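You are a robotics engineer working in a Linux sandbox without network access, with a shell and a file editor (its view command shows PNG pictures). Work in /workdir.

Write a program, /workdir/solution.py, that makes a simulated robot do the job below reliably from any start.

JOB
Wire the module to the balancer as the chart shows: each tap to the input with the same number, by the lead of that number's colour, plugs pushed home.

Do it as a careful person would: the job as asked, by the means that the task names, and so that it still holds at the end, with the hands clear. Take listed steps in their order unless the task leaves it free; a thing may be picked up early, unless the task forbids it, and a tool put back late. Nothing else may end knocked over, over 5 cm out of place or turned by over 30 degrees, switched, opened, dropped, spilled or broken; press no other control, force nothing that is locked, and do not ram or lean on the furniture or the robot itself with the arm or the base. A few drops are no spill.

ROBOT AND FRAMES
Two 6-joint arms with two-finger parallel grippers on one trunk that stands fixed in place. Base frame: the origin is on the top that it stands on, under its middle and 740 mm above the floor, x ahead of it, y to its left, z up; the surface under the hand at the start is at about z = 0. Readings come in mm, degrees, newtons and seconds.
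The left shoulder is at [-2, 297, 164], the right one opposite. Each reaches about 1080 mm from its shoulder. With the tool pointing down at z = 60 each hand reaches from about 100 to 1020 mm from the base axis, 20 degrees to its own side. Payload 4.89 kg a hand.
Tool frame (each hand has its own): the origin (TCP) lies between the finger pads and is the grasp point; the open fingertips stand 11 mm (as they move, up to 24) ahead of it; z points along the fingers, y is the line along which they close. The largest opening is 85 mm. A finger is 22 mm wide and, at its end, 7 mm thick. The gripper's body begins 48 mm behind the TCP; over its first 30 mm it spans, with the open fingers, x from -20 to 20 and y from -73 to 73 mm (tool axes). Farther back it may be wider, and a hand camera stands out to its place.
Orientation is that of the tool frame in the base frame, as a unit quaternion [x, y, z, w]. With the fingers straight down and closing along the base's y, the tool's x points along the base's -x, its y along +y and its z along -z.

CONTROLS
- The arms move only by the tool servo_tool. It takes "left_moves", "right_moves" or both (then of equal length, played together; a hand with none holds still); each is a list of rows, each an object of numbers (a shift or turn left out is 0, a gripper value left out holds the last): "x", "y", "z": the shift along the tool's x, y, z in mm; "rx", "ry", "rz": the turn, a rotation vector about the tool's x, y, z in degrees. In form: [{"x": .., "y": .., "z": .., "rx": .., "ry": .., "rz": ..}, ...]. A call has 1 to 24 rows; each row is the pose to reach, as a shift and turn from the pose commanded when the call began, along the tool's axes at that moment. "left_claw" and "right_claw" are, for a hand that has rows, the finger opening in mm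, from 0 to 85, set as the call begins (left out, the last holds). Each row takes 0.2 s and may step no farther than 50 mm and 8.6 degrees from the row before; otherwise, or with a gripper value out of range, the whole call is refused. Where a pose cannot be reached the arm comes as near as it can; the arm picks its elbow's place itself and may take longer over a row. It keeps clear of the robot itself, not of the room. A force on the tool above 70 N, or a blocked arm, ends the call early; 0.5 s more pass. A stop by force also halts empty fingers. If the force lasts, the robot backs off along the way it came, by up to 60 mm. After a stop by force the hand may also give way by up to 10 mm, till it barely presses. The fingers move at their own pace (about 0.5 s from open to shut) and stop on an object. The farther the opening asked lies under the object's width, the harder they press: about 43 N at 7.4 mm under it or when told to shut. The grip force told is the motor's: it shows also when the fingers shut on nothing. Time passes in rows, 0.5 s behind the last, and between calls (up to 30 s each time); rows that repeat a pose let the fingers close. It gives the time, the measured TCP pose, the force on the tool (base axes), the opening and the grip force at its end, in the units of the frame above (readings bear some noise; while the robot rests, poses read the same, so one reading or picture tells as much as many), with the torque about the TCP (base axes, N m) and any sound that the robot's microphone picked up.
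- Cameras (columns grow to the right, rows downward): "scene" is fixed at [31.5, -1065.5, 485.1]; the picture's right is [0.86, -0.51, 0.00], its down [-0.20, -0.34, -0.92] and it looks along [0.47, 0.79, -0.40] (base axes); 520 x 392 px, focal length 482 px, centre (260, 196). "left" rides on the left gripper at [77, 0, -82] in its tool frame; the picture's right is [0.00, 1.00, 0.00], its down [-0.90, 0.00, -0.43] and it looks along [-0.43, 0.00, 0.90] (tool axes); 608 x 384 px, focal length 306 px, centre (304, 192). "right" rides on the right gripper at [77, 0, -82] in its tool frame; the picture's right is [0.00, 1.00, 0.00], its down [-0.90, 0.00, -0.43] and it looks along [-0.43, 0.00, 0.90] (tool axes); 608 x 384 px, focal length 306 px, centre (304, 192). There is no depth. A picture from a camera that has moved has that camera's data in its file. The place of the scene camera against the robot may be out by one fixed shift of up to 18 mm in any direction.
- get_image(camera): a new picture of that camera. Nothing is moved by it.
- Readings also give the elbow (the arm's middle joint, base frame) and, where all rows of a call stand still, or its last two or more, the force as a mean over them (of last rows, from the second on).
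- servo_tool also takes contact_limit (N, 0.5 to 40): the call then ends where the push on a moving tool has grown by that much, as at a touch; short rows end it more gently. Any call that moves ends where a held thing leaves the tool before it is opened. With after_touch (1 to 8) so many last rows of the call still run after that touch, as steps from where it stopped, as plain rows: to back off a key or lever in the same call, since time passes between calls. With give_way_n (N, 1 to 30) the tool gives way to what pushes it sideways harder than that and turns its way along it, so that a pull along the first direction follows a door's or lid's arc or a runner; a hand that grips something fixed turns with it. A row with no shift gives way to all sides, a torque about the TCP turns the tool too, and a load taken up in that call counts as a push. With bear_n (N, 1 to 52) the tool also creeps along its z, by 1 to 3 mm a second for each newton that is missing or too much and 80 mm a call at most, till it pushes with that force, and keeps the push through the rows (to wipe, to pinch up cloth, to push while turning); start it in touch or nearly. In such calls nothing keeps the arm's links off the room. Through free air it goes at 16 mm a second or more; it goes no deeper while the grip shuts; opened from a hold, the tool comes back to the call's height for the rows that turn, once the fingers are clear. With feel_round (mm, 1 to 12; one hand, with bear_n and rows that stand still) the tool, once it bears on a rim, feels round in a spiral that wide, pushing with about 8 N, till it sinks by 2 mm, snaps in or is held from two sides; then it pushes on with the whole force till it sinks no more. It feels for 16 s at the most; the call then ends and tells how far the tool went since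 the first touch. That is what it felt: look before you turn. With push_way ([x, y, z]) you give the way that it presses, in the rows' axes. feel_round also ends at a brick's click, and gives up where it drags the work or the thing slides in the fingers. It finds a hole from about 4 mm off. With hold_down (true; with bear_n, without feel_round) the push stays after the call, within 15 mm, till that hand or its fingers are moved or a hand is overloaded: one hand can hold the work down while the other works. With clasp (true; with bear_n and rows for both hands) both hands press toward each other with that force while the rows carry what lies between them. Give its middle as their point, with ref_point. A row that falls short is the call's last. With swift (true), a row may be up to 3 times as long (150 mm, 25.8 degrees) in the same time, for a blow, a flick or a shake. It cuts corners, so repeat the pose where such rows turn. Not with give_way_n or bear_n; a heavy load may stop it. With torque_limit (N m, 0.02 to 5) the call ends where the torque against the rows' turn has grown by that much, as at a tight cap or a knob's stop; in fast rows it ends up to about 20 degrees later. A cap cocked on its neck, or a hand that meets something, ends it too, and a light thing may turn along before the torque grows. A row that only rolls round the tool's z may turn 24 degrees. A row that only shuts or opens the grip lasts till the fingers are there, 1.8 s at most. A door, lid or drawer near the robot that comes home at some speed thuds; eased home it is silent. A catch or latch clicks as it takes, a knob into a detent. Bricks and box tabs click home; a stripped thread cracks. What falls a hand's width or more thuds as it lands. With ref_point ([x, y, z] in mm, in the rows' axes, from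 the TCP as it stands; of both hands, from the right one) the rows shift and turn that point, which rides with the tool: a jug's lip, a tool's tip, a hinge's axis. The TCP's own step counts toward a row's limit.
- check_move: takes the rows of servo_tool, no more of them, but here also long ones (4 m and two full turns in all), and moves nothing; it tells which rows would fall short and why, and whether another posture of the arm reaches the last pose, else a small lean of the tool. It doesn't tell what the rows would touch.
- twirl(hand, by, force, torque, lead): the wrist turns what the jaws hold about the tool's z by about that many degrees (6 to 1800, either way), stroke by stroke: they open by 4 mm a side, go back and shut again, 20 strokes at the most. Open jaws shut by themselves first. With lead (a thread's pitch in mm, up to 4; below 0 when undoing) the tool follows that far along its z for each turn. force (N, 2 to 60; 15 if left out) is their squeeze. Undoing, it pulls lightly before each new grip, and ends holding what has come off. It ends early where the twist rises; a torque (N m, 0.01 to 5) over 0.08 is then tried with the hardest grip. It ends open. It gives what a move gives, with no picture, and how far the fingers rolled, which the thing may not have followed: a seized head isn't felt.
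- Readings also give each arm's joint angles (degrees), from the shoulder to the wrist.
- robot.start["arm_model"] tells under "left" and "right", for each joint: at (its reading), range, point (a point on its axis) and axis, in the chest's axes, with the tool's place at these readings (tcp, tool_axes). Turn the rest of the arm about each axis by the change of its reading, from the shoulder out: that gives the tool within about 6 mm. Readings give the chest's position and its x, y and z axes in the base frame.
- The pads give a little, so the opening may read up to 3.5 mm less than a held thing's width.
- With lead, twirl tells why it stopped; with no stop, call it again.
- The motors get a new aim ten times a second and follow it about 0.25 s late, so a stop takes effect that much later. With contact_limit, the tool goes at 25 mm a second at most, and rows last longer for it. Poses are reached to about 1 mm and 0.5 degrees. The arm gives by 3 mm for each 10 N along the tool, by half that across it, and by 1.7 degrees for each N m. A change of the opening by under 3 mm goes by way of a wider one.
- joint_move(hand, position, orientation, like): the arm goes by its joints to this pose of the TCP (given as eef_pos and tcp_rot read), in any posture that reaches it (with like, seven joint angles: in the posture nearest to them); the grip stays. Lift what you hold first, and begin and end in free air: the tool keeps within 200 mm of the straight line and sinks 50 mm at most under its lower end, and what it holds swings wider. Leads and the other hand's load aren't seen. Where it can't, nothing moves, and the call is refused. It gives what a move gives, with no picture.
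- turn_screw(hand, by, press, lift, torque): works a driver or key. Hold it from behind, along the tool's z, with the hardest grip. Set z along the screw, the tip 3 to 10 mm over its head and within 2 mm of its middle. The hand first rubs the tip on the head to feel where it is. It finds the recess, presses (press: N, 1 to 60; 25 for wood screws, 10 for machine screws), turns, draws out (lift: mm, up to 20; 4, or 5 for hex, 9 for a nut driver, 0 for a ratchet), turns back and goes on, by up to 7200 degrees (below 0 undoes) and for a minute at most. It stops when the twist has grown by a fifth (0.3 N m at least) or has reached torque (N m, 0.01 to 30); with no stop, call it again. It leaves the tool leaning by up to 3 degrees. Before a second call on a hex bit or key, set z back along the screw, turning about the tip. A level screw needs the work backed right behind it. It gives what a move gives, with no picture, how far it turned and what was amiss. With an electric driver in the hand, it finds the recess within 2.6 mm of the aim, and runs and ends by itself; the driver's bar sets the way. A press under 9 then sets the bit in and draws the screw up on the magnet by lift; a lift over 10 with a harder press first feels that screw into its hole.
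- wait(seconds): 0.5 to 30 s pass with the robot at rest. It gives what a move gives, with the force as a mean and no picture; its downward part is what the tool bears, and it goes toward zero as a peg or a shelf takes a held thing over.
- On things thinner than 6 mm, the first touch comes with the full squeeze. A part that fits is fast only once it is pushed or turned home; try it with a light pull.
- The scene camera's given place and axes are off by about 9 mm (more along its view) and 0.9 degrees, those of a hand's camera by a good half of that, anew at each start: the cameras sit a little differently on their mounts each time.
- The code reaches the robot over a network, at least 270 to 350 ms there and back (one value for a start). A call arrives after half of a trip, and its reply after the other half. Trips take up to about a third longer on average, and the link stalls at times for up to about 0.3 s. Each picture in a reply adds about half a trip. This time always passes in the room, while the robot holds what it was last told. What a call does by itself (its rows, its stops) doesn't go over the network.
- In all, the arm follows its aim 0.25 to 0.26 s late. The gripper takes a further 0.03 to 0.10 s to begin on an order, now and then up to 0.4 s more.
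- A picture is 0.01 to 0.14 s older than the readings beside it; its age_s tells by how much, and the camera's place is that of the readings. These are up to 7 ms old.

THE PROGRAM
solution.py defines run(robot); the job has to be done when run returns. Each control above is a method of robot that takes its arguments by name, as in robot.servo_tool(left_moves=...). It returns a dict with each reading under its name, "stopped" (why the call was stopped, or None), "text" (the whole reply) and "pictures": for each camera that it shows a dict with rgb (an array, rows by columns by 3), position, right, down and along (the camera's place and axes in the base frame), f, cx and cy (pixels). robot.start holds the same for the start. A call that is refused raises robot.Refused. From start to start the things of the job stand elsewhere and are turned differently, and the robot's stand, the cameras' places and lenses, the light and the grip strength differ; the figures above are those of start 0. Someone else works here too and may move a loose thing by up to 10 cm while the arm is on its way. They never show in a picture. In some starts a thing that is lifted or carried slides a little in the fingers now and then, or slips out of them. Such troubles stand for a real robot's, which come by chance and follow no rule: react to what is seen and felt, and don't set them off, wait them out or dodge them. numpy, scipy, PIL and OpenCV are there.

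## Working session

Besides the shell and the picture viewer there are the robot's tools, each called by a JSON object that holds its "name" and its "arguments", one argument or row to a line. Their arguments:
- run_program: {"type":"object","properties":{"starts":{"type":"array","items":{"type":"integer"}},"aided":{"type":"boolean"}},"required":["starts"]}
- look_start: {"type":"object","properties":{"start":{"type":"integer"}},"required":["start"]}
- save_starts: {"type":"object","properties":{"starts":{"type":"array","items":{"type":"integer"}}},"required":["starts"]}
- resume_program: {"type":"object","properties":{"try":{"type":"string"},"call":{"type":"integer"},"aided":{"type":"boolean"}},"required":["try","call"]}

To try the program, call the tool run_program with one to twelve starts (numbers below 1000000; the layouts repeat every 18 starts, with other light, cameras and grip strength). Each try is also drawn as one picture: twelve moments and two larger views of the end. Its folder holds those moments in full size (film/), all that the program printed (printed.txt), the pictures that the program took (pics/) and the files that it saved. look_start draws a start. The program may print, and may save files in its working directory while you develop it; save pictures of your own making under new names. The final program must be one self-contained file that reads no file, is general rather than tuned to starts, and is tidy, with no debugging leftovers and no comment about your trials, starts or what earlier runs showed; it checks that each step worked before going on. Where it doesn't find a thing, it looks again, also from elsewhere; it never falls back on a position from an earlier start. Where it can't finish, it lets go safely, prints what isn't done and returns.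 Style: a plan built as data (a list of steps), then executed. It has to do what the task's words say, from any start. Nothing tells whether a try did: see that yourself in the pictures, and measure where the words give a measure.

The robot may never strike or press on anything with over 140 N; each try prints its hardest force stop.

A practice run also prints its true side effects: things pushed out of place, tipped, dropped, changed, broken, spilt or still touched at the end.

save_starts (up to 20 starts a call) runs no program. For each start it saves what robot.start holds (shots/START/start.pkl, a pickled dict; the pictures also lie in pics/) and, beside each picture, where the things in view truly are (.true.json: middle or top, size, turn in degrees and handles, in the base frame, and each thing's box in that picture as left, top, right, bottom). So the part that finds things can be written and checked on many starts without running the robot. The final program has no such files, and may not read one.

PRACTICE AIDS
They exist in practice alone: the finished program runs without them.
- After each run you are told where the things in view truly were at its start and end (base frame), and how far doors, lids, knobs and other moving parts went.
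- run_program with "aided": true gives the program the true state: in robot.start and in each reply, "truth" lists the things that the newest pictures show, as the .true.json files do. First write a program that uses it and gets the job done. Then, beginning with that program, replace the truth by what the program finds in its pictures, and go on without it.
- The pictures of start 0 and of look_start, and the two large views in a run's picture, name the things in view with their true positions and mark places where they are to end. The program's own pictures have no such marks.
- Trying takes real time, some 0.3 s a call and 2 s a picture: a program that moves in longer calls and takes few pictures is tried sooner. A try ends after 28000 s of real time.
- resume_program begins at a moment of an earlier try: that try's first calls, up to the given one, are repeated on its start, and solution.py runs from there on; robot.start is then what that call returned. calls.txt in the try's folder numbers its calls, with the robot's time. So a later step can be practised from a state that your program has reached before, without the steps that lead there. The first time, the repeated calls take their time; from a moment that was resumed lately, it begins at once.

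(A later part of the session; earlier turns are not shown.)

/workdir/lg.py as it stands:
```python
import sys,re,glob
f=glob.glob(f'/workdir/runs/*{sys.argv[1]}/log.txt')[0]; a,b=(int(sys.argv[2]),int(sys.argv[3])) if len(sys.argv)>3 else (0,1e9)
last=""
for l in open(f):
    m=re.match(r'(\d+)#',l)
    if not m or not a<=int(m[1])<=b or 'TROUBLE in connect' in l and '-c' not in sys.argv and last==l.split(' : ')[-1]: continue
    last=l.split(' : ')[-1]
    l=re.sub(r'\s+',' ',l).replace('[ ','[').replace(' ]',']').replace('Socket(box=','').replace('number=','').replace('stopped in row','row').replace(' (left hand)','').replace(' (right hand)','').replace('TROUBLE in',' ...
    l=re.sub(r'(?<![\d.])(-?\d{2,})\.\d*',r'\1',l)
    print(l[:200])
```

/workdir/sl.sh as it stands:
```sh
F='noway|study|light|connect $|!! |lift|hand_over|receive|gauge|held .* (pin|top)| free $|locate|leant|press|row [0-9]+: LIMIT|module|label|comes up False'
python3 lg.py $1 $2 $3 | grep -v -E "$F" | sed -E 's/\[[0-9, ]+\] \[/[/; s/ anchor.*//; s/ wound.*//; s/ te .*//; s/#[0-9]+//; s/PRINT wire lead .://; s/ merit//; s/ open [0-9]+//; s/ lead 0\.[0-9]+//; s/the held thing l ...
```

```bash
cd /workdir && cat src/p9_job.py
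```

```text
# ---------------------------------------------------------------- the job

ORDER = (1, 2, 3, 4, 8, 7, 6, 5)
ROUNDS, EFFORT_PER_ROUND, PATIENCE = 14, 12, 6600
# Each tug on a pinched lead: its lean out of the strip, the plug's twist, and whether the plug is first swung into line.
TUGS = ((0, 0, True), (-2, 0, True), (-2, 0, False), (0, 0, True), (-2, 0, True), (0, 90, True), (1, 0, True), (-1, 0, True))
Step = namedtuple("Step", "title action arguments tries")
Find = namedtuple("Find", "point socket mate anchor")
Plug = namedtuple("Plug", "T views socket mate anchor")
Choice = namedtuple("Choice", "merit grasp course direct")


class Lead:
    """One lead: its sockets, its colour, and what has been tried on it."""

    def __init__(self, number, colour):
        self.sockets, self.colour = [Socket(box, number) for box in SOCKET_TOP], colour
        self.side = side_of(number)
        self.failures, self.places, self.hints, self.left_alone = [], [], [], []
        self.pinches, self.caught, self.redo = [], [], set()
        self.stuck, self.tugs, self.effort, self.relaid = None, 0, 0, 0

    def pinch_near(self, point):
        """Where the plug at this point was first found pinched in a strip, if it was."""
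        return next((pinch for pinch in self.pinches if distance(pinch, point) < 60), None)

    def came_away(self, point):
        self.pinches, self.caught = [pinch for pinch in self.pinches if pinch is not self.pinch_near(point)], []

    def next_tug(self, strip, point):
        """How to pull next on its plug at this point, which is pinched in the strip."""
        lean, twist, swung = TUGS[self.tugs % len(TUGS)]
        outward = np.sign(carry(inverse(strip.T), self.pinch_near(point))[0]) * strip.T[:3, 0]
        return Tug(unit(UP + lean * outward), twist, swung)

    def setbacks(self, point):
        """The tool poses that have failed on the plug at this point."""
        return [tool for place, tool in self.failures if distance(place, point) < 25]

    def repeats(self, point, grasp):
        """How often much the same grasp has failed on the plug at this point."""
        return sum(distance(grasp.T[:3, 3], tool[:3, 3]) < 10 and angle_between(grasp.T, tool) < 20
                   for tool in self.setbacks(point))


class Job:
    def __init__(self, robot):
        self.rig = Rig(robot)
        self.bench = Bench(self.rig)
        self.handler = Handler(self.rig, self.bench)
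        self.leads, self.views, self.verified, self.pops = [], [], set(), 0

    def find_boxes(self):
        if not self.bench.tables:
            self.bench.find_boxes()

    def read_chart(self):
        if not self.bench.tables:
            raise Trouble("the boxes have not been found")
        if not self.leads:
            self.leads = [Lead(number, colour) for number, colour in enumerate(self.bench.read_chart())]

    def open_sockets(self, lead):
        return [socket for socket in lead.sockets if socket not in self.bench.plugged]

    def place(self, socket):
        return self.bench.seated(socket)[:3, 3]

    def loose(self, point):
        return all(distance(point, self.place(socket)) > 18 for socket in self.bench.plugged)

    def standing(self, point, slack):
        """Whether a plug with its middle here stands in a hole or a socket."""
        holes = np.vstack([self.bench.holes()] + [self.bench.sockets(box) for box in SOCKET_TOP])
        return np.linalg.norm(holes + UP * BODY[2] - point, axis=1).min() < slack

    def surveys(self, lead):
        """Sets of pictures in which the lead's plugs may show: first its side of the bench, then farther afield."""
        bench, (x, y) = self.bench, self.bench.rows["balancer"][:2]
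        for side, eyes in ((lead.side, [(70, 260, 0), (260, 260, 8)]), (lead.side, [(90, 60, 0), (250, 60, 5), (-20, 100, -12)]),
                           (lead.side, [(-10, 330, -15), (130, 470, 0), (300, 420, 15)]), (-lead.side, [(70, 260, 0), (260, 260, 8)])):
            poses = [looking(np.array([x + ahead, y + side * aside, 390]), lean) for ahead, aside, lean in eyes]
            for hand in HANDS[::side]:
                self.rig.park(OTHER[hand], poses)
                self.views = bench.try_looks(hand, poses)
                if self.views:
                    yield self.views
                    break

    def candidates(self, lead, views):
        """Places where a loose plug of this lead seems to be, the one to take first at the front."""
        bench, sockets = self.bench, self.open_sockets(lead)
        points = lead.hints + bench.standing_spots(views, lead.colour)
        points += [spot for spot, _ in bench.spots(views, lead.colour)
                   if self.loose(spot) and all(distance(spot, point) > 35 for point in points)]
        if len(sockets) == 1:
            anchor = self.place(next(socket for socket in lead.sockets if socket not in sockets))
            return [Find(point, sockets[0], anchor, anchor) for point in points if distance(point, anchor) < LEASH + 70][:4]
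        options = []
        for rank, point in enumerate(points[:4]):
            other = points[0 if rank else min(1, len(points) - 1)]
            mate = None if other is point else other
            anchor = mate if self.standing(other, 14) else None
            cramped = min(thing.gap(point) for thing in bench.things()[:2]) < 60 or self.strip_beside(point) is not None
            cost = 400 * len(lead.setbacks(point)) + 1000 * (rank > 1) - 150 * self.standing(point, 14) - 200 * cramped
            cost -= 300 * (rank < len(lead.hints))
            pulls = [max(distance(other, self.place(socket)) - 270, 0) * (1 if anchor is None else 5)
                     + 0.3 * abs(point[0] - self.place(socket)[0]) - 1000 * (distance(point, self.place(socket)) < 14)
                     for socket in sockets]
            options.append((cost + min(pulls), Find(point, sockets[np.argmin(pulls)], mate, anchor)))
        return [find for _, find in sorted(options, key=lambda option: option[0])]

    def study(self, lead, point):
        """Look closely at a place.  Gives the pose of the lead's plug there and the pictures, or None."""
        bench, views, standing = self.bench, [], self.standing(point, 1)
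        for count in range(1, 6):
            views.append(bench.close_look(point, views))
            if count > 1 and not standing:
                spots = [spot for spot, _ in bench.spots(views, lead.colour, 2)
                         if distance(spot[:2], point[:2]) < 60 and self.loose(spot)]
                if not spots and count > 2:
                    return None
                point = spots[0] if spots else point
            if count > 2:
                holes = np.vstack([bench.holes()] + [self.place(socket) - UP * BODY[2] for socket in self.open_sockets(lead)])
                fit = fit_plug(views, lead.colour, point, bench.things(), bench.strips(), holes)
                quality = fit.quality + 0.28 * (self.standing(fit.T[:3, 3], 4) and fit.T[2, 2] < -0.95)
                if quality < 0.4 or not self.loose(fit.T[:3, 3]) or colour_of(views, fit.T) != lead.colour:
                    return None
                if quality > 0.5 and (fit.lead > 0.025 or count == 5):
                    return fit.T, views
        return None

    def finds(self, lead):
        """Places worth a close look, survey after survey; a pinched plug comes first, one that cannot be taken last."""
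        seen, stuck = [], []
        yield from lead.caught
        for count, views in enumerate(self.surveys(lead)):
            if count == 0:
                self.bench.follow_module(views)
            for find in self.candidates(lead, views):
                if all(distance(find.point, point) > 20 for point in seen):
                    seen.append(find.point)
                    if lead.stuck is not None and distance(find.point, lead.stuck) < 40:
                        stuck.append(find)
                    else:
                        yield find
        yield from stuck

    def first_plug(self, lead, finds):
        """The first plug of the lead that a close look finds at one of these places, or None."""
        for find in finds:
            with contextlib.suppress(Trouble):
                found = self.study(lead, find.point)
                if found is not None:
                    return Plug(*found, *find[1:])
        return None

    def seated_plug(self, socket):
        """The plug that stands in this socket."""
        lead, views = self.leads[socket.number], []
        for _ in range(3):
            views.append(self.bench.close_look(self.place(socket), views))
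        self.bench.follow_module(views)
        anchor = next((self.place(other) for other in lead.sockets if other != socket and other in self.bench.plugged), None)
        T = self.bench.seated(socket, self.bench.plugged[socket].yaw)
        return Plug(T, views, socket, lead.stuck if anchor is None else anchor, anchor)

    def locate(self, lead):
        """The lead's plug that is to be taken next."""
        plug = self.seated_plug(min(lead.redo)) if lead.redo else self.first_plug(lead, self.finds(lead))
        if plug is None:
            self.call_for_tow(lead, np.mean([self.place(socket) for socket in lead.sockets], axis=0) * [1, 1, 0])
            raise Trouble("no loose plug of it was found")
        return plug

    def call_for_tow(self, lead, point):
        """Have the lead's other plug taken next, out of its socket if need be, to drag this one into the open."""
        lead.stuck, lead.caught = point, []
        lead.redo |= set(lead.sockets) & set(self.bench.plugged)

    def choose(self, lead, plug):
        """The best grasp, the lead's course, and whether the plug can go to the socket without being laid down."""
        handler, T, best = self.handler, plug.T, Choice(-np.inf, None, None, False)
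        wanted = plug.socket is not None and (plug.anchor is None or distance(plug.anchor, self.place(plug.socket) + UP * 70) < LEASH)
        takers = {hand: wanted and handler.takers(OTHER[hand], plug.socket) for hand in HANDS}
        for reach, leaning, most in ((60, False, 80), (120, True, 300)):
            near = clutter(plug.views, T, lead.colour, reach)
            course, options = lead_course(T, near, plug.mate), grasp_options(T) + lead_options(T, near, plug.anchor, leaning)
            options = [option for option in options if option[0] == "top" or self.loose(T[:3, 3])]
            for grasp in rank_grasps(self.rig, T, options, near, most):
                if grasp.merit <= best.merit:
                    break
                hold = Hold(grasp.hand, grasp.kind, grasp.T, T, course)
                seating = handler.prospect(hold, plug.socket, takers[grasp.hand]) if wanted else None
                if seating is not None:
                    cost = 0.7 * min(seating, 9) + 3 * len(lead.setbacks(T[:3, 3]))
                elif wanted:
                    cost = 9 * (grasp.kind in PINCHED) + 3.5 * lead.relaid
                else:
                    cost = 3 * (grasp.kind == "pin")
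                option = Choice(grasp.merit - cost - 5 * lead.repeats(T[:3, 3], grasp), grasp, course, seating is not None)
                best = max(best, option, key=lambda option: option.merit)
            if best.merit > -11:
                break
        return best

    def choose_with_care(self, lead, plug):
        """As choose; if that gives nothing good, look from more sides and choose again."""
        choice, count = self.choose(lead, plug), len(plug.views)
        if choice.merit < -5 or choice.grasp.kind == "lead":
            with contextlib.suppress(Trouble):
                while len(plug.views) < 5:
                    plug.views.append(self.bench.close_look(plug.T[:3, 3], plug.views))
        return choice if len(plug.views) == count else self.choose(lead, plug)

    @contextlib.contextmanager
    def attempt(self, lead, point, grasp):
        """If what follows goes wrong, note the grasp as a failure and lay the plug down if it is still held."""
        self.verified.clear()
        try:
            yield
        except Trouble:
            lead.failures.append((point, grasp.T))
            if self.handler.hold is not None and self.handler.holds():
                with contextlib.suppress(Trouble):
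                    self.lay_down(lead, point)
            raise

    def connect(self, lead, plug):
        """Take a plug and seat it; if it lies badly or has no socket to go to, lay it down in a better place."""
        handler, point = self.handler, plug.T[:3, 3]
        drawn = [socket for socket in lead.sockets if socket in self.bench.plugged and distance(self.place(socket), point) < 10]
        _, grasp, course, direct = self.choose_with_care(lead, plug)
        if grasp is None or len(lead.setbacks(point)) % 4 == 3:
            lead.failures.append((point, plug.T))
            if drawn:
                lead.redo -= set(drawn)
            elif grasp is None or lead.pinch_near(point) is None:
                self.call_for_tow(lead, point)
            raise Trouble("its plug cannot be taken where it lies")
        towing = lead.stuck is not None and distance(lead.stuck, point) > 40 and len(self.open_sockets(lead) + drawn) == 2
        with self.attempt(lead, point, grasp):
            handler.seize(grasp, plug.T, lead.colour, course, None if towing else plug.anchor)
            handler.lift()
            for socket in drawn:
                self.forget(socket)
            lead.came_away(point)
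            if towing:
                handler.tow(lead.stuck, lead.side)
            lead.stuck, lead.hints = None, []
            lead.relaid = 0 if direct or plug.socket is None else lead.relaid + 1
            if not direct:
                return self.lay_down(lead, point)
            if grasp.kind == "pin":
                handler.hand_over(plug.socket)
            lead.hints = [self.place(plug.socket)]
            handler.insert(plug.socket)
            lead.hints = []

    def forget(self, socket):
        """Take note that this socket is empty again."""
        del self.bench.plugged[socket]
        self.leads[socket.number].redo.discard(socket)

    def lay_down(self, lead, origin):
        handler, hand = self.handler, self.handler.hold.hand
        load = self.rig.loads[hand]
        for place in self.bench.free_places(self.views, lead.colour, origin, load, hand, lead.places + [origin]):
            with contextlib.suppress(NoWay):
                handler.put_down(place, origin if load.anchor is None else load.anchor)
                lead.places.append(place)
                lead.hints = [place + UP * 4]
                return
        raise Trouble("there is no place to lay the plug down")

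    def strip_beside(self, point, within=18):
        """The strip on or against which a plug with its middle here lies, if any."""
        strip = min(self.bench.strips(), key=lambda strip: strip.gap(point))
        return strip if strip.gap(point) < within and not self.standing(point, 5) else None

    def pinched_pose(self, lead, T):
        """The plug's pose with its boot in a strip, if it seems to point there or the plug has not come away; or None."""
        known = lead.pinch_near(T[:3, 3]) is not None
        strip, suspect = self.strip_beside(T[:3, 3], 18 + 12 * known), known or lead.setbacks(T[:3, 3])
        if strip is not None:
            for within, roll in itertools.product((1, 12)[:1 + known], LOOK_ALIKE_TURNS[:4 if suspect else 1]):
                if strip.gap(carry(T @ roll, BOOT_END)) < within:
                    return T @ roll
        return None

    def freeing_grasp(self, lead, T, strip, tug, near):
        """The firmest grasp with which the plug can be swung up onto the strip, or None, and the plug's pose in it."""
        best, square = (-np.inf, None, T), squared(T, strip)
        for held, off in ((T, 0), (square, distance(T[:3, 3], square[:3, 3]) + 1)):
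            ways = {kind: mountings(held, kind, strip, tug) for kind in FACES}
            for grasp in rank_grasps(self.rig, held, freeing_options(held, off), near)[:120]:
                merit = grasp.merit - 3 * lead.repeats(T[:3, 3], grasp)
                if tug.swung and merit - ways[grasp.kind][0][0] > best[0] + 0.5:
                    merit -= self.handler.mounting(grasp.hand, grasp.kind, inverse(grasp.T) @ held, ways[grasp.kind])[0]
                elif tug.swung:
                    continue
                best = max(best, (merit, grasp, held), key=lambda option: option[0])
        return best[1:]

    def free(self, lead, plug):
        """Try to work a pinched lead loose, and lay its plug down."""
        handler, T, point = self.handler, plug.T, plug.T[:3, 3]
        if lead.pinch_near(point) is None:
            lead.pinches.append(point)
        lead.caught = [Find(point, *plug[2:])]
        strip, near = self.strip_beside(point, np.inf), clutter(plug.views, T, lead.colour, 60)
        tug = lead.next_tug(strip, point)
        grasp, T = self.freeing_grasp(lead, T, strip, tug, near)
        lead.tugs += 1
        lead.effort += 4 if grasp is None or grasp.merit < 0 else 1
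        if grasp is None:
            return self.connect(lead, plug._replace(socket=None))
        with self.attempt(lead, point, grasp):
            handler.seize(grasp, T, lead.colour, lead_course(T, near, plug.mate), plug.anchor)
            if handler.comes_up(UP, 7) or handler.holds() and handler.work_free(strip, tug):
                lead.came_away(point)
                return self.lay_down(lead, point)
            handler.let_go(25)
            lead.failures.append((point, grasp.T))

    def lead_to_work_on(self, number, effort):
        """The lead, time after time, till so much effort has gone into freeing it in vain or time is up."""
        if not self.leads:
            raise Trouble("the chart has not been read")
        lead = self.leads[number - 1]
        for _ in range(14):
            if lead.caught and lead.effort >= effort or self.rig.time > PATIENCE:
                return
            yield lead
        raise Trouble("it is hard to get on with")

    def in_the_way(self, lead, point):
        """Whether a plug here lies where leads that are wired before its own will hang."""
        return lead.sockets[0].number + 1 not in ORDER[::4] and self.bench.loops(lead.side).gap(point) < -8 and not self.standing(point, 8)

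    def awkward(self, lead):
        """Places where a plug of the lead seems to lie against a strip or in the way, and has not been left alone."""
        yield from lead.caught
        for views in itertools.islice(self.surveys(lead), 1):
            for find in self.candidates(lead, views)[:3]:
                suspect = self.in_the_way(lead, find.point) or self.strip_beside(find.point, 24) is not None
                if suspect and all(distance(find.point, point) > 25 for point in lead.left_alone):
                    lead.left_alone.append(find.point)
                    yield find

    def clear(self, number, effort):
        """Free the lead if a strip pinches it, and move its plugs from where other leads will hang."""
        for lead in self.lead_to_work_on(number, effort):
            plug = self.first_plug(lead, self.awkward(lead)) if not self.bench.plugged else None
            if plug is None:
                return
            pinched, lead.caught = self.pinched_pose(lead, plug.T), []
            if pinched is not None:
                self.free(lead, plug._replace(T=pinched))
            elif self.in_the_way(lead, plug.T[:3, 3]) and len(lead.places) < 4:
                lead.left_alone = [point for point in lead.left_alone if distance(point, plug.T[:3, 3]) > 40]
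                self.connect(lead, plug._replace(socket=None))

    def wire(self, number, effort):
        """Seat both plugs of a lead; if it is pinched in a strip, leave it for a later round after so much effort in all."""
        for lead in self.lead_to_work_on(number, effort):
            if not self.open_sockets(lead) and not lead.redo:
                return
            plug = self.locate(lead)
            pinched, lead.caught = self.pinched_pose(lead, plug.T), []
            try:
                self.connect(lead, plug) if pinched is None else self.free(lead, plug._replace(T=pinched))
            except Blocked:
                if self.handler.hold is not None:
                    raise
                self.make_room(lead, plug.socket)

    def make_room(self, lead, socket):
        """Leads get under a plug at this socket: have its own drawn straight, and take the plugs beside it out for now."""
        if lead.hints and len(self.open_sockets(lead)) == 1:
            self.call_for_tow(lead, lead.hints[0])
        for other in (socket._replace(number=socket.number + by) for by in (-1, 1)):
            if other in self.bench.plugged:
                self.connect(self.leads[other.number], self.seated_plug(other)._replace(socket=None))

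    def check(self):
        """Once all plugs are in, press on each; one that is missing or stands high is to be seated again."""
        if not self.leads or self.wanting():
            return
        if self.pops != self.rig.pops:
            self.verified, self.pops = set(), self.rig.pops
        self.bench.find_module_again()
        for socket in sorted(set(self.bench.plugged) - self.verified):
            height = self.handler.press(socket)
            if height < -3.5:
                self.forget(socket)
            elif height < HOME_WITHIN:
                self.verified.add(socket)
            else:
                self.leads[socket.number].redo.add(socket)

    def retire(self):
        for hand in HANDS:
            self.rig.travel(hand, PARKING[hand][0], 85)

    def wanting(self):
        return [f"{lead.colour} lead to the {socket.box}" for lead in self.leads for socket in lead.sockets
                if socket not in self.bench.plugged or socket in lead.redo]

    def undone(self):
        if not self.leads:
            return ["all of the wiring"]
        pressed = self.verified == set(self.bench.plugged) and self.pops == self.rig.pops
        return self.wanting() or ([] if pressed else ["the final press on the plugs"])

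    def execute(self, step):
        for _ in range(step.tries):
            try:
                return step.action(self, *step.arguments)
            except Trouble as trouble:
                print(f"{step.title}: {trouble}")
            finally:
                if self.handler.hold is not None:
                    with contextlib.suppress(Trouble):
                        self.handler.give_up()


def plan(effort):
    """One round of the job.  The leads go in from the ends inward, so that none lies over an empty socket."""
    return ([Step("find the boxes", Job.find_boxes, (), 2), Step("read the chart", Job.read_chart, (), 2)]
            + [Step(f"clear lead {number}", Job.clear, (number, effort), 5) for number in ORDER]
            + [Step(f"wire lead {number}", Job.wire, (number, effort), 8) for number in ORDER]
            + [Step("press every plug home", Job.check, (), 2), Step("clear the hands", Job.retire, (), 3)])


def run(robot):
    job = Job(robot)
    for count in range(1, ROUNDS + 1):
        for step in plan(count * EFFORT_PER_ROUND):
            job.execute(step)
        if not job.undone():
            print("All eight leads are wired.")
            return
    print("Not done:", ", ".join(job.undone()))
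```

```bash
cd /workdir && tail -8 runs/036_start95/calls.txt | cut -c1-400; ls runs/036_start95/film; cat runs/036_start95/printed.txt | tail -5; echo; sh sl.sh 036_start91 0 6000 | grep -v -E "^[0-9]+ +(fit|choice|put_down|insert|clear)" | awk 'NR<=150'
```

```text
159 339.1 s servo_tool
160 340.9 s servo_tool
161 342.2 s servo_tool
162 344.3 s servo_tool
163 345.4 s servo_tool
164 349.5 s servo_tool
165 350.9 s servo_tool
166 351.9 s servo_tool
00_0s.png
01_18s.png
02_35s.png
03_56s.png
04_80s.png
05_102s.png
06_132s.png
07_164s.png
08_200s.png
09_242s.png
10_286s.png
11_339s.png

156 free green tug 0 
156 seize ends right -10 slant 17
175 work_free [-14 11 7.1] [0. 0. 1.] 0 True 33 F [-2.9 -6.8 1.4] 
182 . r [434 -320 64] F [0.2, 0.3, -0.4] w 21 row 7: SLIP 
195 free green tug 1 
195 seize length right 16 slant 18
226 work_free [-15 8.2 9.4] [0.9 0. 0.4] 0 True 49 F [-3.3 1.8 -0.4] 
230 . r [400 -317 37] F [-1.8, -1.3, 0.8] w 40 row 10: SLIP 
245 free green tug 2 
245 seize ends right -9.66 slant 30
284 free green tug 3 
284 seize ends right -8.8 slant 22
309 work_free [-16 9.8 8.2] [0. 0. 1.] 0 True 32 F [0.3 3.3 2.4] 
313 . r [423 -326 60] F [0.4, 0.2, -0.4] w 22 row 15: SLIP 
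365 connect black balancer, 0) 
365 seize top right 3.35 slant 1.93
423 pushed 0.2 snap 1 F 0.4 boot 55 winding -53 view 
466 seize pin right -6.82 slant 11
520 shut left top 15 view 77 
562 pushed -0.1 snap 1 F 0.2 boot 122 winding -43 view 
579 connect brown balancer, 1) 
579 seize top left 2.3 slant 2.68
652 . l [224 26 86] F [0.8, -0.5, 0.6] w 12 the left tool went since the first touch: [0.1, -0.2, -6.4] heard:
654 pushed -0.79 snap 1 F 0.9 boot 55 winding -52 view 
680 free brown tug 0 
680 seize length right 8.03 slant 0.1
700 comes up True [0. 0. 1.] w 50 
750 seize lead left -4.69 slant 0.0
812 seize pin right -0.12 slant 2.61
902 pushed -1.19 snap 1 F 0.3 boot 122 winding -44 view 
922 connect red balancer, 2) 
929 seize lead left -4.33 slant 0.0
975 connect red balancer, 2) 
982 seize body left -6.14 slant 2.91
1060 connect red balancer, 2) 
1069 seize pin right -11 slant 0.0
1142 . r [176 -3.7 174] F [-0.2, -0.1, -0.3] w 85 right hand out of reach, approached as far as the arm can: r
1142 ease 
1167 pushed -1.4 snap 1 F -0.7 boot 55 winding -29 view 
1191 seize pin right -0.96 slant 42
1219 . r [264 178 140] F [0.2, 0.2, -0.3] w 0.0 row 3: SLIP 
1219  the right hand was stopped on its way 
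1219 give_up 
1263 seize body left -5.69 slant 0.09
1339 seize body left -6.09 slant 3.65
1387 seize pin right 1.71 slant 0.0
1474 pushed -0.4 snap 1 F 1.5 boot 157 winding -7 view 
1498 connect orange balancer, 3) 
1498 seize top right 3.48 slant 2.25
1563 pushed -1.0 snap 1 F 1.3 boot 54 winding -49 view 
1606 . r [154 210 82] F [0.5, 1.0, -0.1] w 85 right hand out of reach, approached as far as the arm can: row 3
1606 seize lead left -4.97 slant 0.0
1672 . r [108 138 123] F [-0.5, 0.3, -0.4] w 85 right hand out of reach, approached as far as the arm can: row
1672 seize body left -5.66 slant 1.88
1738 seize lead left -5.0 slant 0.0
1795 seize pin right -0.21 slant 12
1902 . l [415 -81 134] F [-0.6, 0.5, 0.3] w 12 the left tool went since the first touch: [0.9, -1.3, -7.0] hea
1904 pushed -0.29 snap 1 F 0.2 boot 122 winding -45 view 
1923 seize top right 0.76 slant 30
1979 pushed -0.41 snap 1 F 1.1 boot -127 winding -68 view 
2001 connect white balancer, 7) 
2007 seize lead right -6.63 slant 0.0
2050 connect white balancer, 7) 
2050 seize pin right 2.68 slant 0.0
2134 pushed -0.11 snap 1 F -0.8 boot -54 winding -39 view 
2164 seize lead left -8.59 slant 0.0
2231 seize pin right 1.34 slant 0.0
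2316 pushed 0.19 snap 1 F 1.2 boot -127 winding -48 view 
2334 connect blue balancer, 6) 
2334 seize pin right 1.42 slant 0.0
2418 pushed 0.19 snap 1 F 1.6 boot -55 winding -42 view 
2441 seize pin left -3.45 slant 12
2525 pushed 0.3 snap 1 F 1.3 boot -127 winding -25 view 
2530 . l [245 -30 240] F [-0.2, -0.4, -0.8] w 85 left hand out of reach, approached as far as the arm can: row
2530 ease 
2531 . l [246 -29 240] F [0.3, 0.0, 0.3] w 85 left hand out of reach, approached as far as the arm can: row 1 
2576 connect yellow balancer, 4) 
2576 seize top right 3.12 slant 13
2623 . l [189 -74 231] F [-0.2, 0.2, 0.1] w 85 left hand out of reach, approached as far as the arm can: row 2
2623 ease 
2624 . l [189 -74 231] F [-0.1, -0.9, 0.5] w 85 left hand out of reach, approached as far as the arm can: row 
2642 pushed 0.38 snap 1 F 1.4 boot -54 winding -40 view 
2660 free green tug 4 
2660 seize ends right -12 slant 38
2708 free green tug 5 
2708 seize ends right -9.95 slant 39
2731 work_free [-16 9.6 9.2] [0. 0. 1.] 90 True 32 F [0.8 -0.1 2.4] 
2740 . r [414 -343 63] F [-0.6, -0.3, -0.2] w 21 row 7: SLIP 
2752 free green tug 6 
2752 seize ends left 3.73 slant 20
2777 work_free [-16 9.1 8.8] [-0.7 -0. 0.7] 0 True 32 F [-1.4 -2.7 2.8] 
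2783 . l [398 -315 63] F [-0.6, -0.6, -0.8] w 21 row 8: SLIP 
2801 free green tug 7 
2801 seize ends right 1.54 slant 31
2830 work_free [-18 8.7 6.] [0.7 0. 0.7] 0 True 31 F [1.6 0.3 2.5] 
2837 . r [408 -320 69] F [0.2, -0.4, -0.4] w 21 heard: thud row 23: SLIP 
2856 free green tug 8 
2856 seize sides right 2.29 slant 44
2872 . r [387 -341 37] F [1.1, -0.1, 1.3] w 13 row 4: SLIP 
2873 work_free [-16 7.6 8.] [0. 0. 1.] 0 True 14 F [-1.7 -2.9 11] 
2874 . r [389 -340 38] F [-2.1, 1.8, 5.1] w 13 row 4: SLIP 
2897 free green tug 9 
2897 seize sides right 8.95 slant 44
2915 work_free [-16 8.1 8.5] [0.9 0. 0.4] 0 True 13 F [1.5 5.6 10] 
2925 . r [390 -365 61] F [0.6, -0.6, 0.9] w 3.9 row 20: SLIP 
2938 free green tug 10 
2938 seize sides right 15 slant 44
2958 work_free [-16 8.1 7.6] [0.9 0. 0.4] 0 False 13 F [1.8 4.4 -2.3] 
2967 . r [395 -368 64] F [-0.3, 0.2, 0.6] w 4.0 row 20: SLIP 
2978 free green tug 11 
2978 seize sides right 12 slant 44
2994 work_free [-16 8.3 8.5] [0. 0. 1.] 0 True 13 F [-1.5 5.2 2.] 
3001 . r [433 -341 66] F [1.0, -0.7, 0.0] w 3.2 row 9: SLIP 
3013 free green tug 12 
3013 seize sides right 11 slant 36
3042 work_free [-17 6.3 9.5] [0.9 0. 0.4] 0 True 12 F [-1.1 0. 2.2] 
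3067 free green tug 13 
3067 seize sides right 7.39 slant 20
3087 work_free [-16 3.9 5.7] [0. 0. 1.] 90 True 12 F [-0.2 0.4 -0.8] 
3096 . r [429 -332 75] F [-1.0, 1.0, -0.5] w 4.2 row 13: SLIP 
3114 free green tug 14 
3114 seize sides right 0.98 slant 41
3136 work_free [-16 5.1 5.9] [-0.7 -0. 0.7] 0 True 13 F [0.7 -0.7 -2.5] 
3218 seize pin right -16 slant 0.0
3253 shut right pin 7.4 view 320 
3262  the fingers shut to 7.4 mm 
3319 seize lead right -12 slant 0.0
3412 seize pin right 2.89 slant 0.0
3428 shut right pin 7.4 view 336 
3438  the fingers shut to 7.4 mm 
3489 seize pin right 2.87 slant 0.0
3505 shut right pin 7.4 view 347 
3513  the fingers shut to 7.4 mm 
3597 seize lead right -11 slant 0.0
3756 seize pin right -16 slant 0.0
3796 shut right pin 7.4 view 368 
3806  the fingers shut to 7.4 mm 
3850 seize lead right -5.93 slant 0.0
3932 seize pin right 2.85 slant 0.0
3951 shut right pin 7.4 view 383 
3959  the fingers shut to 7.4 mm 
3994  its plug cannot be taken where it lies 
4026 seize lead right -7.76 slant 28
4138 seize pin left -23 slant 24
4176 shut left pin 0.0 view 408 
4179  the fingers shut to 0.0 mm 
4230 seize lead right -5.73 slant 0.0
4320 seize lead right -5.7 slant 0.0
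4415 seize pin right 2.89 slant 0.0
4438 shut right pin 7.4 view 439 
```

View /workdir/runs/036_start95/film.png

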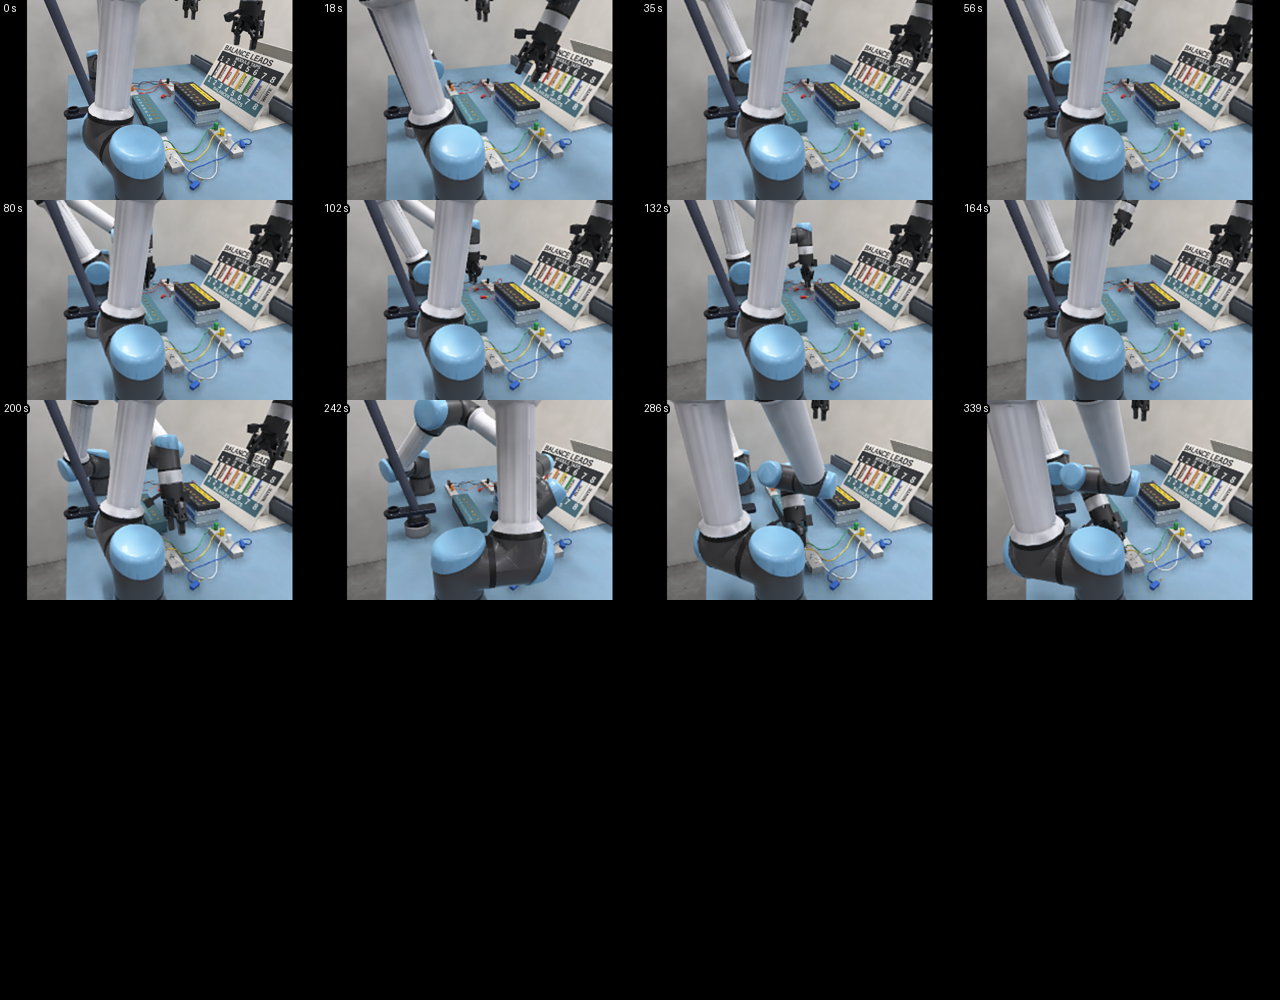

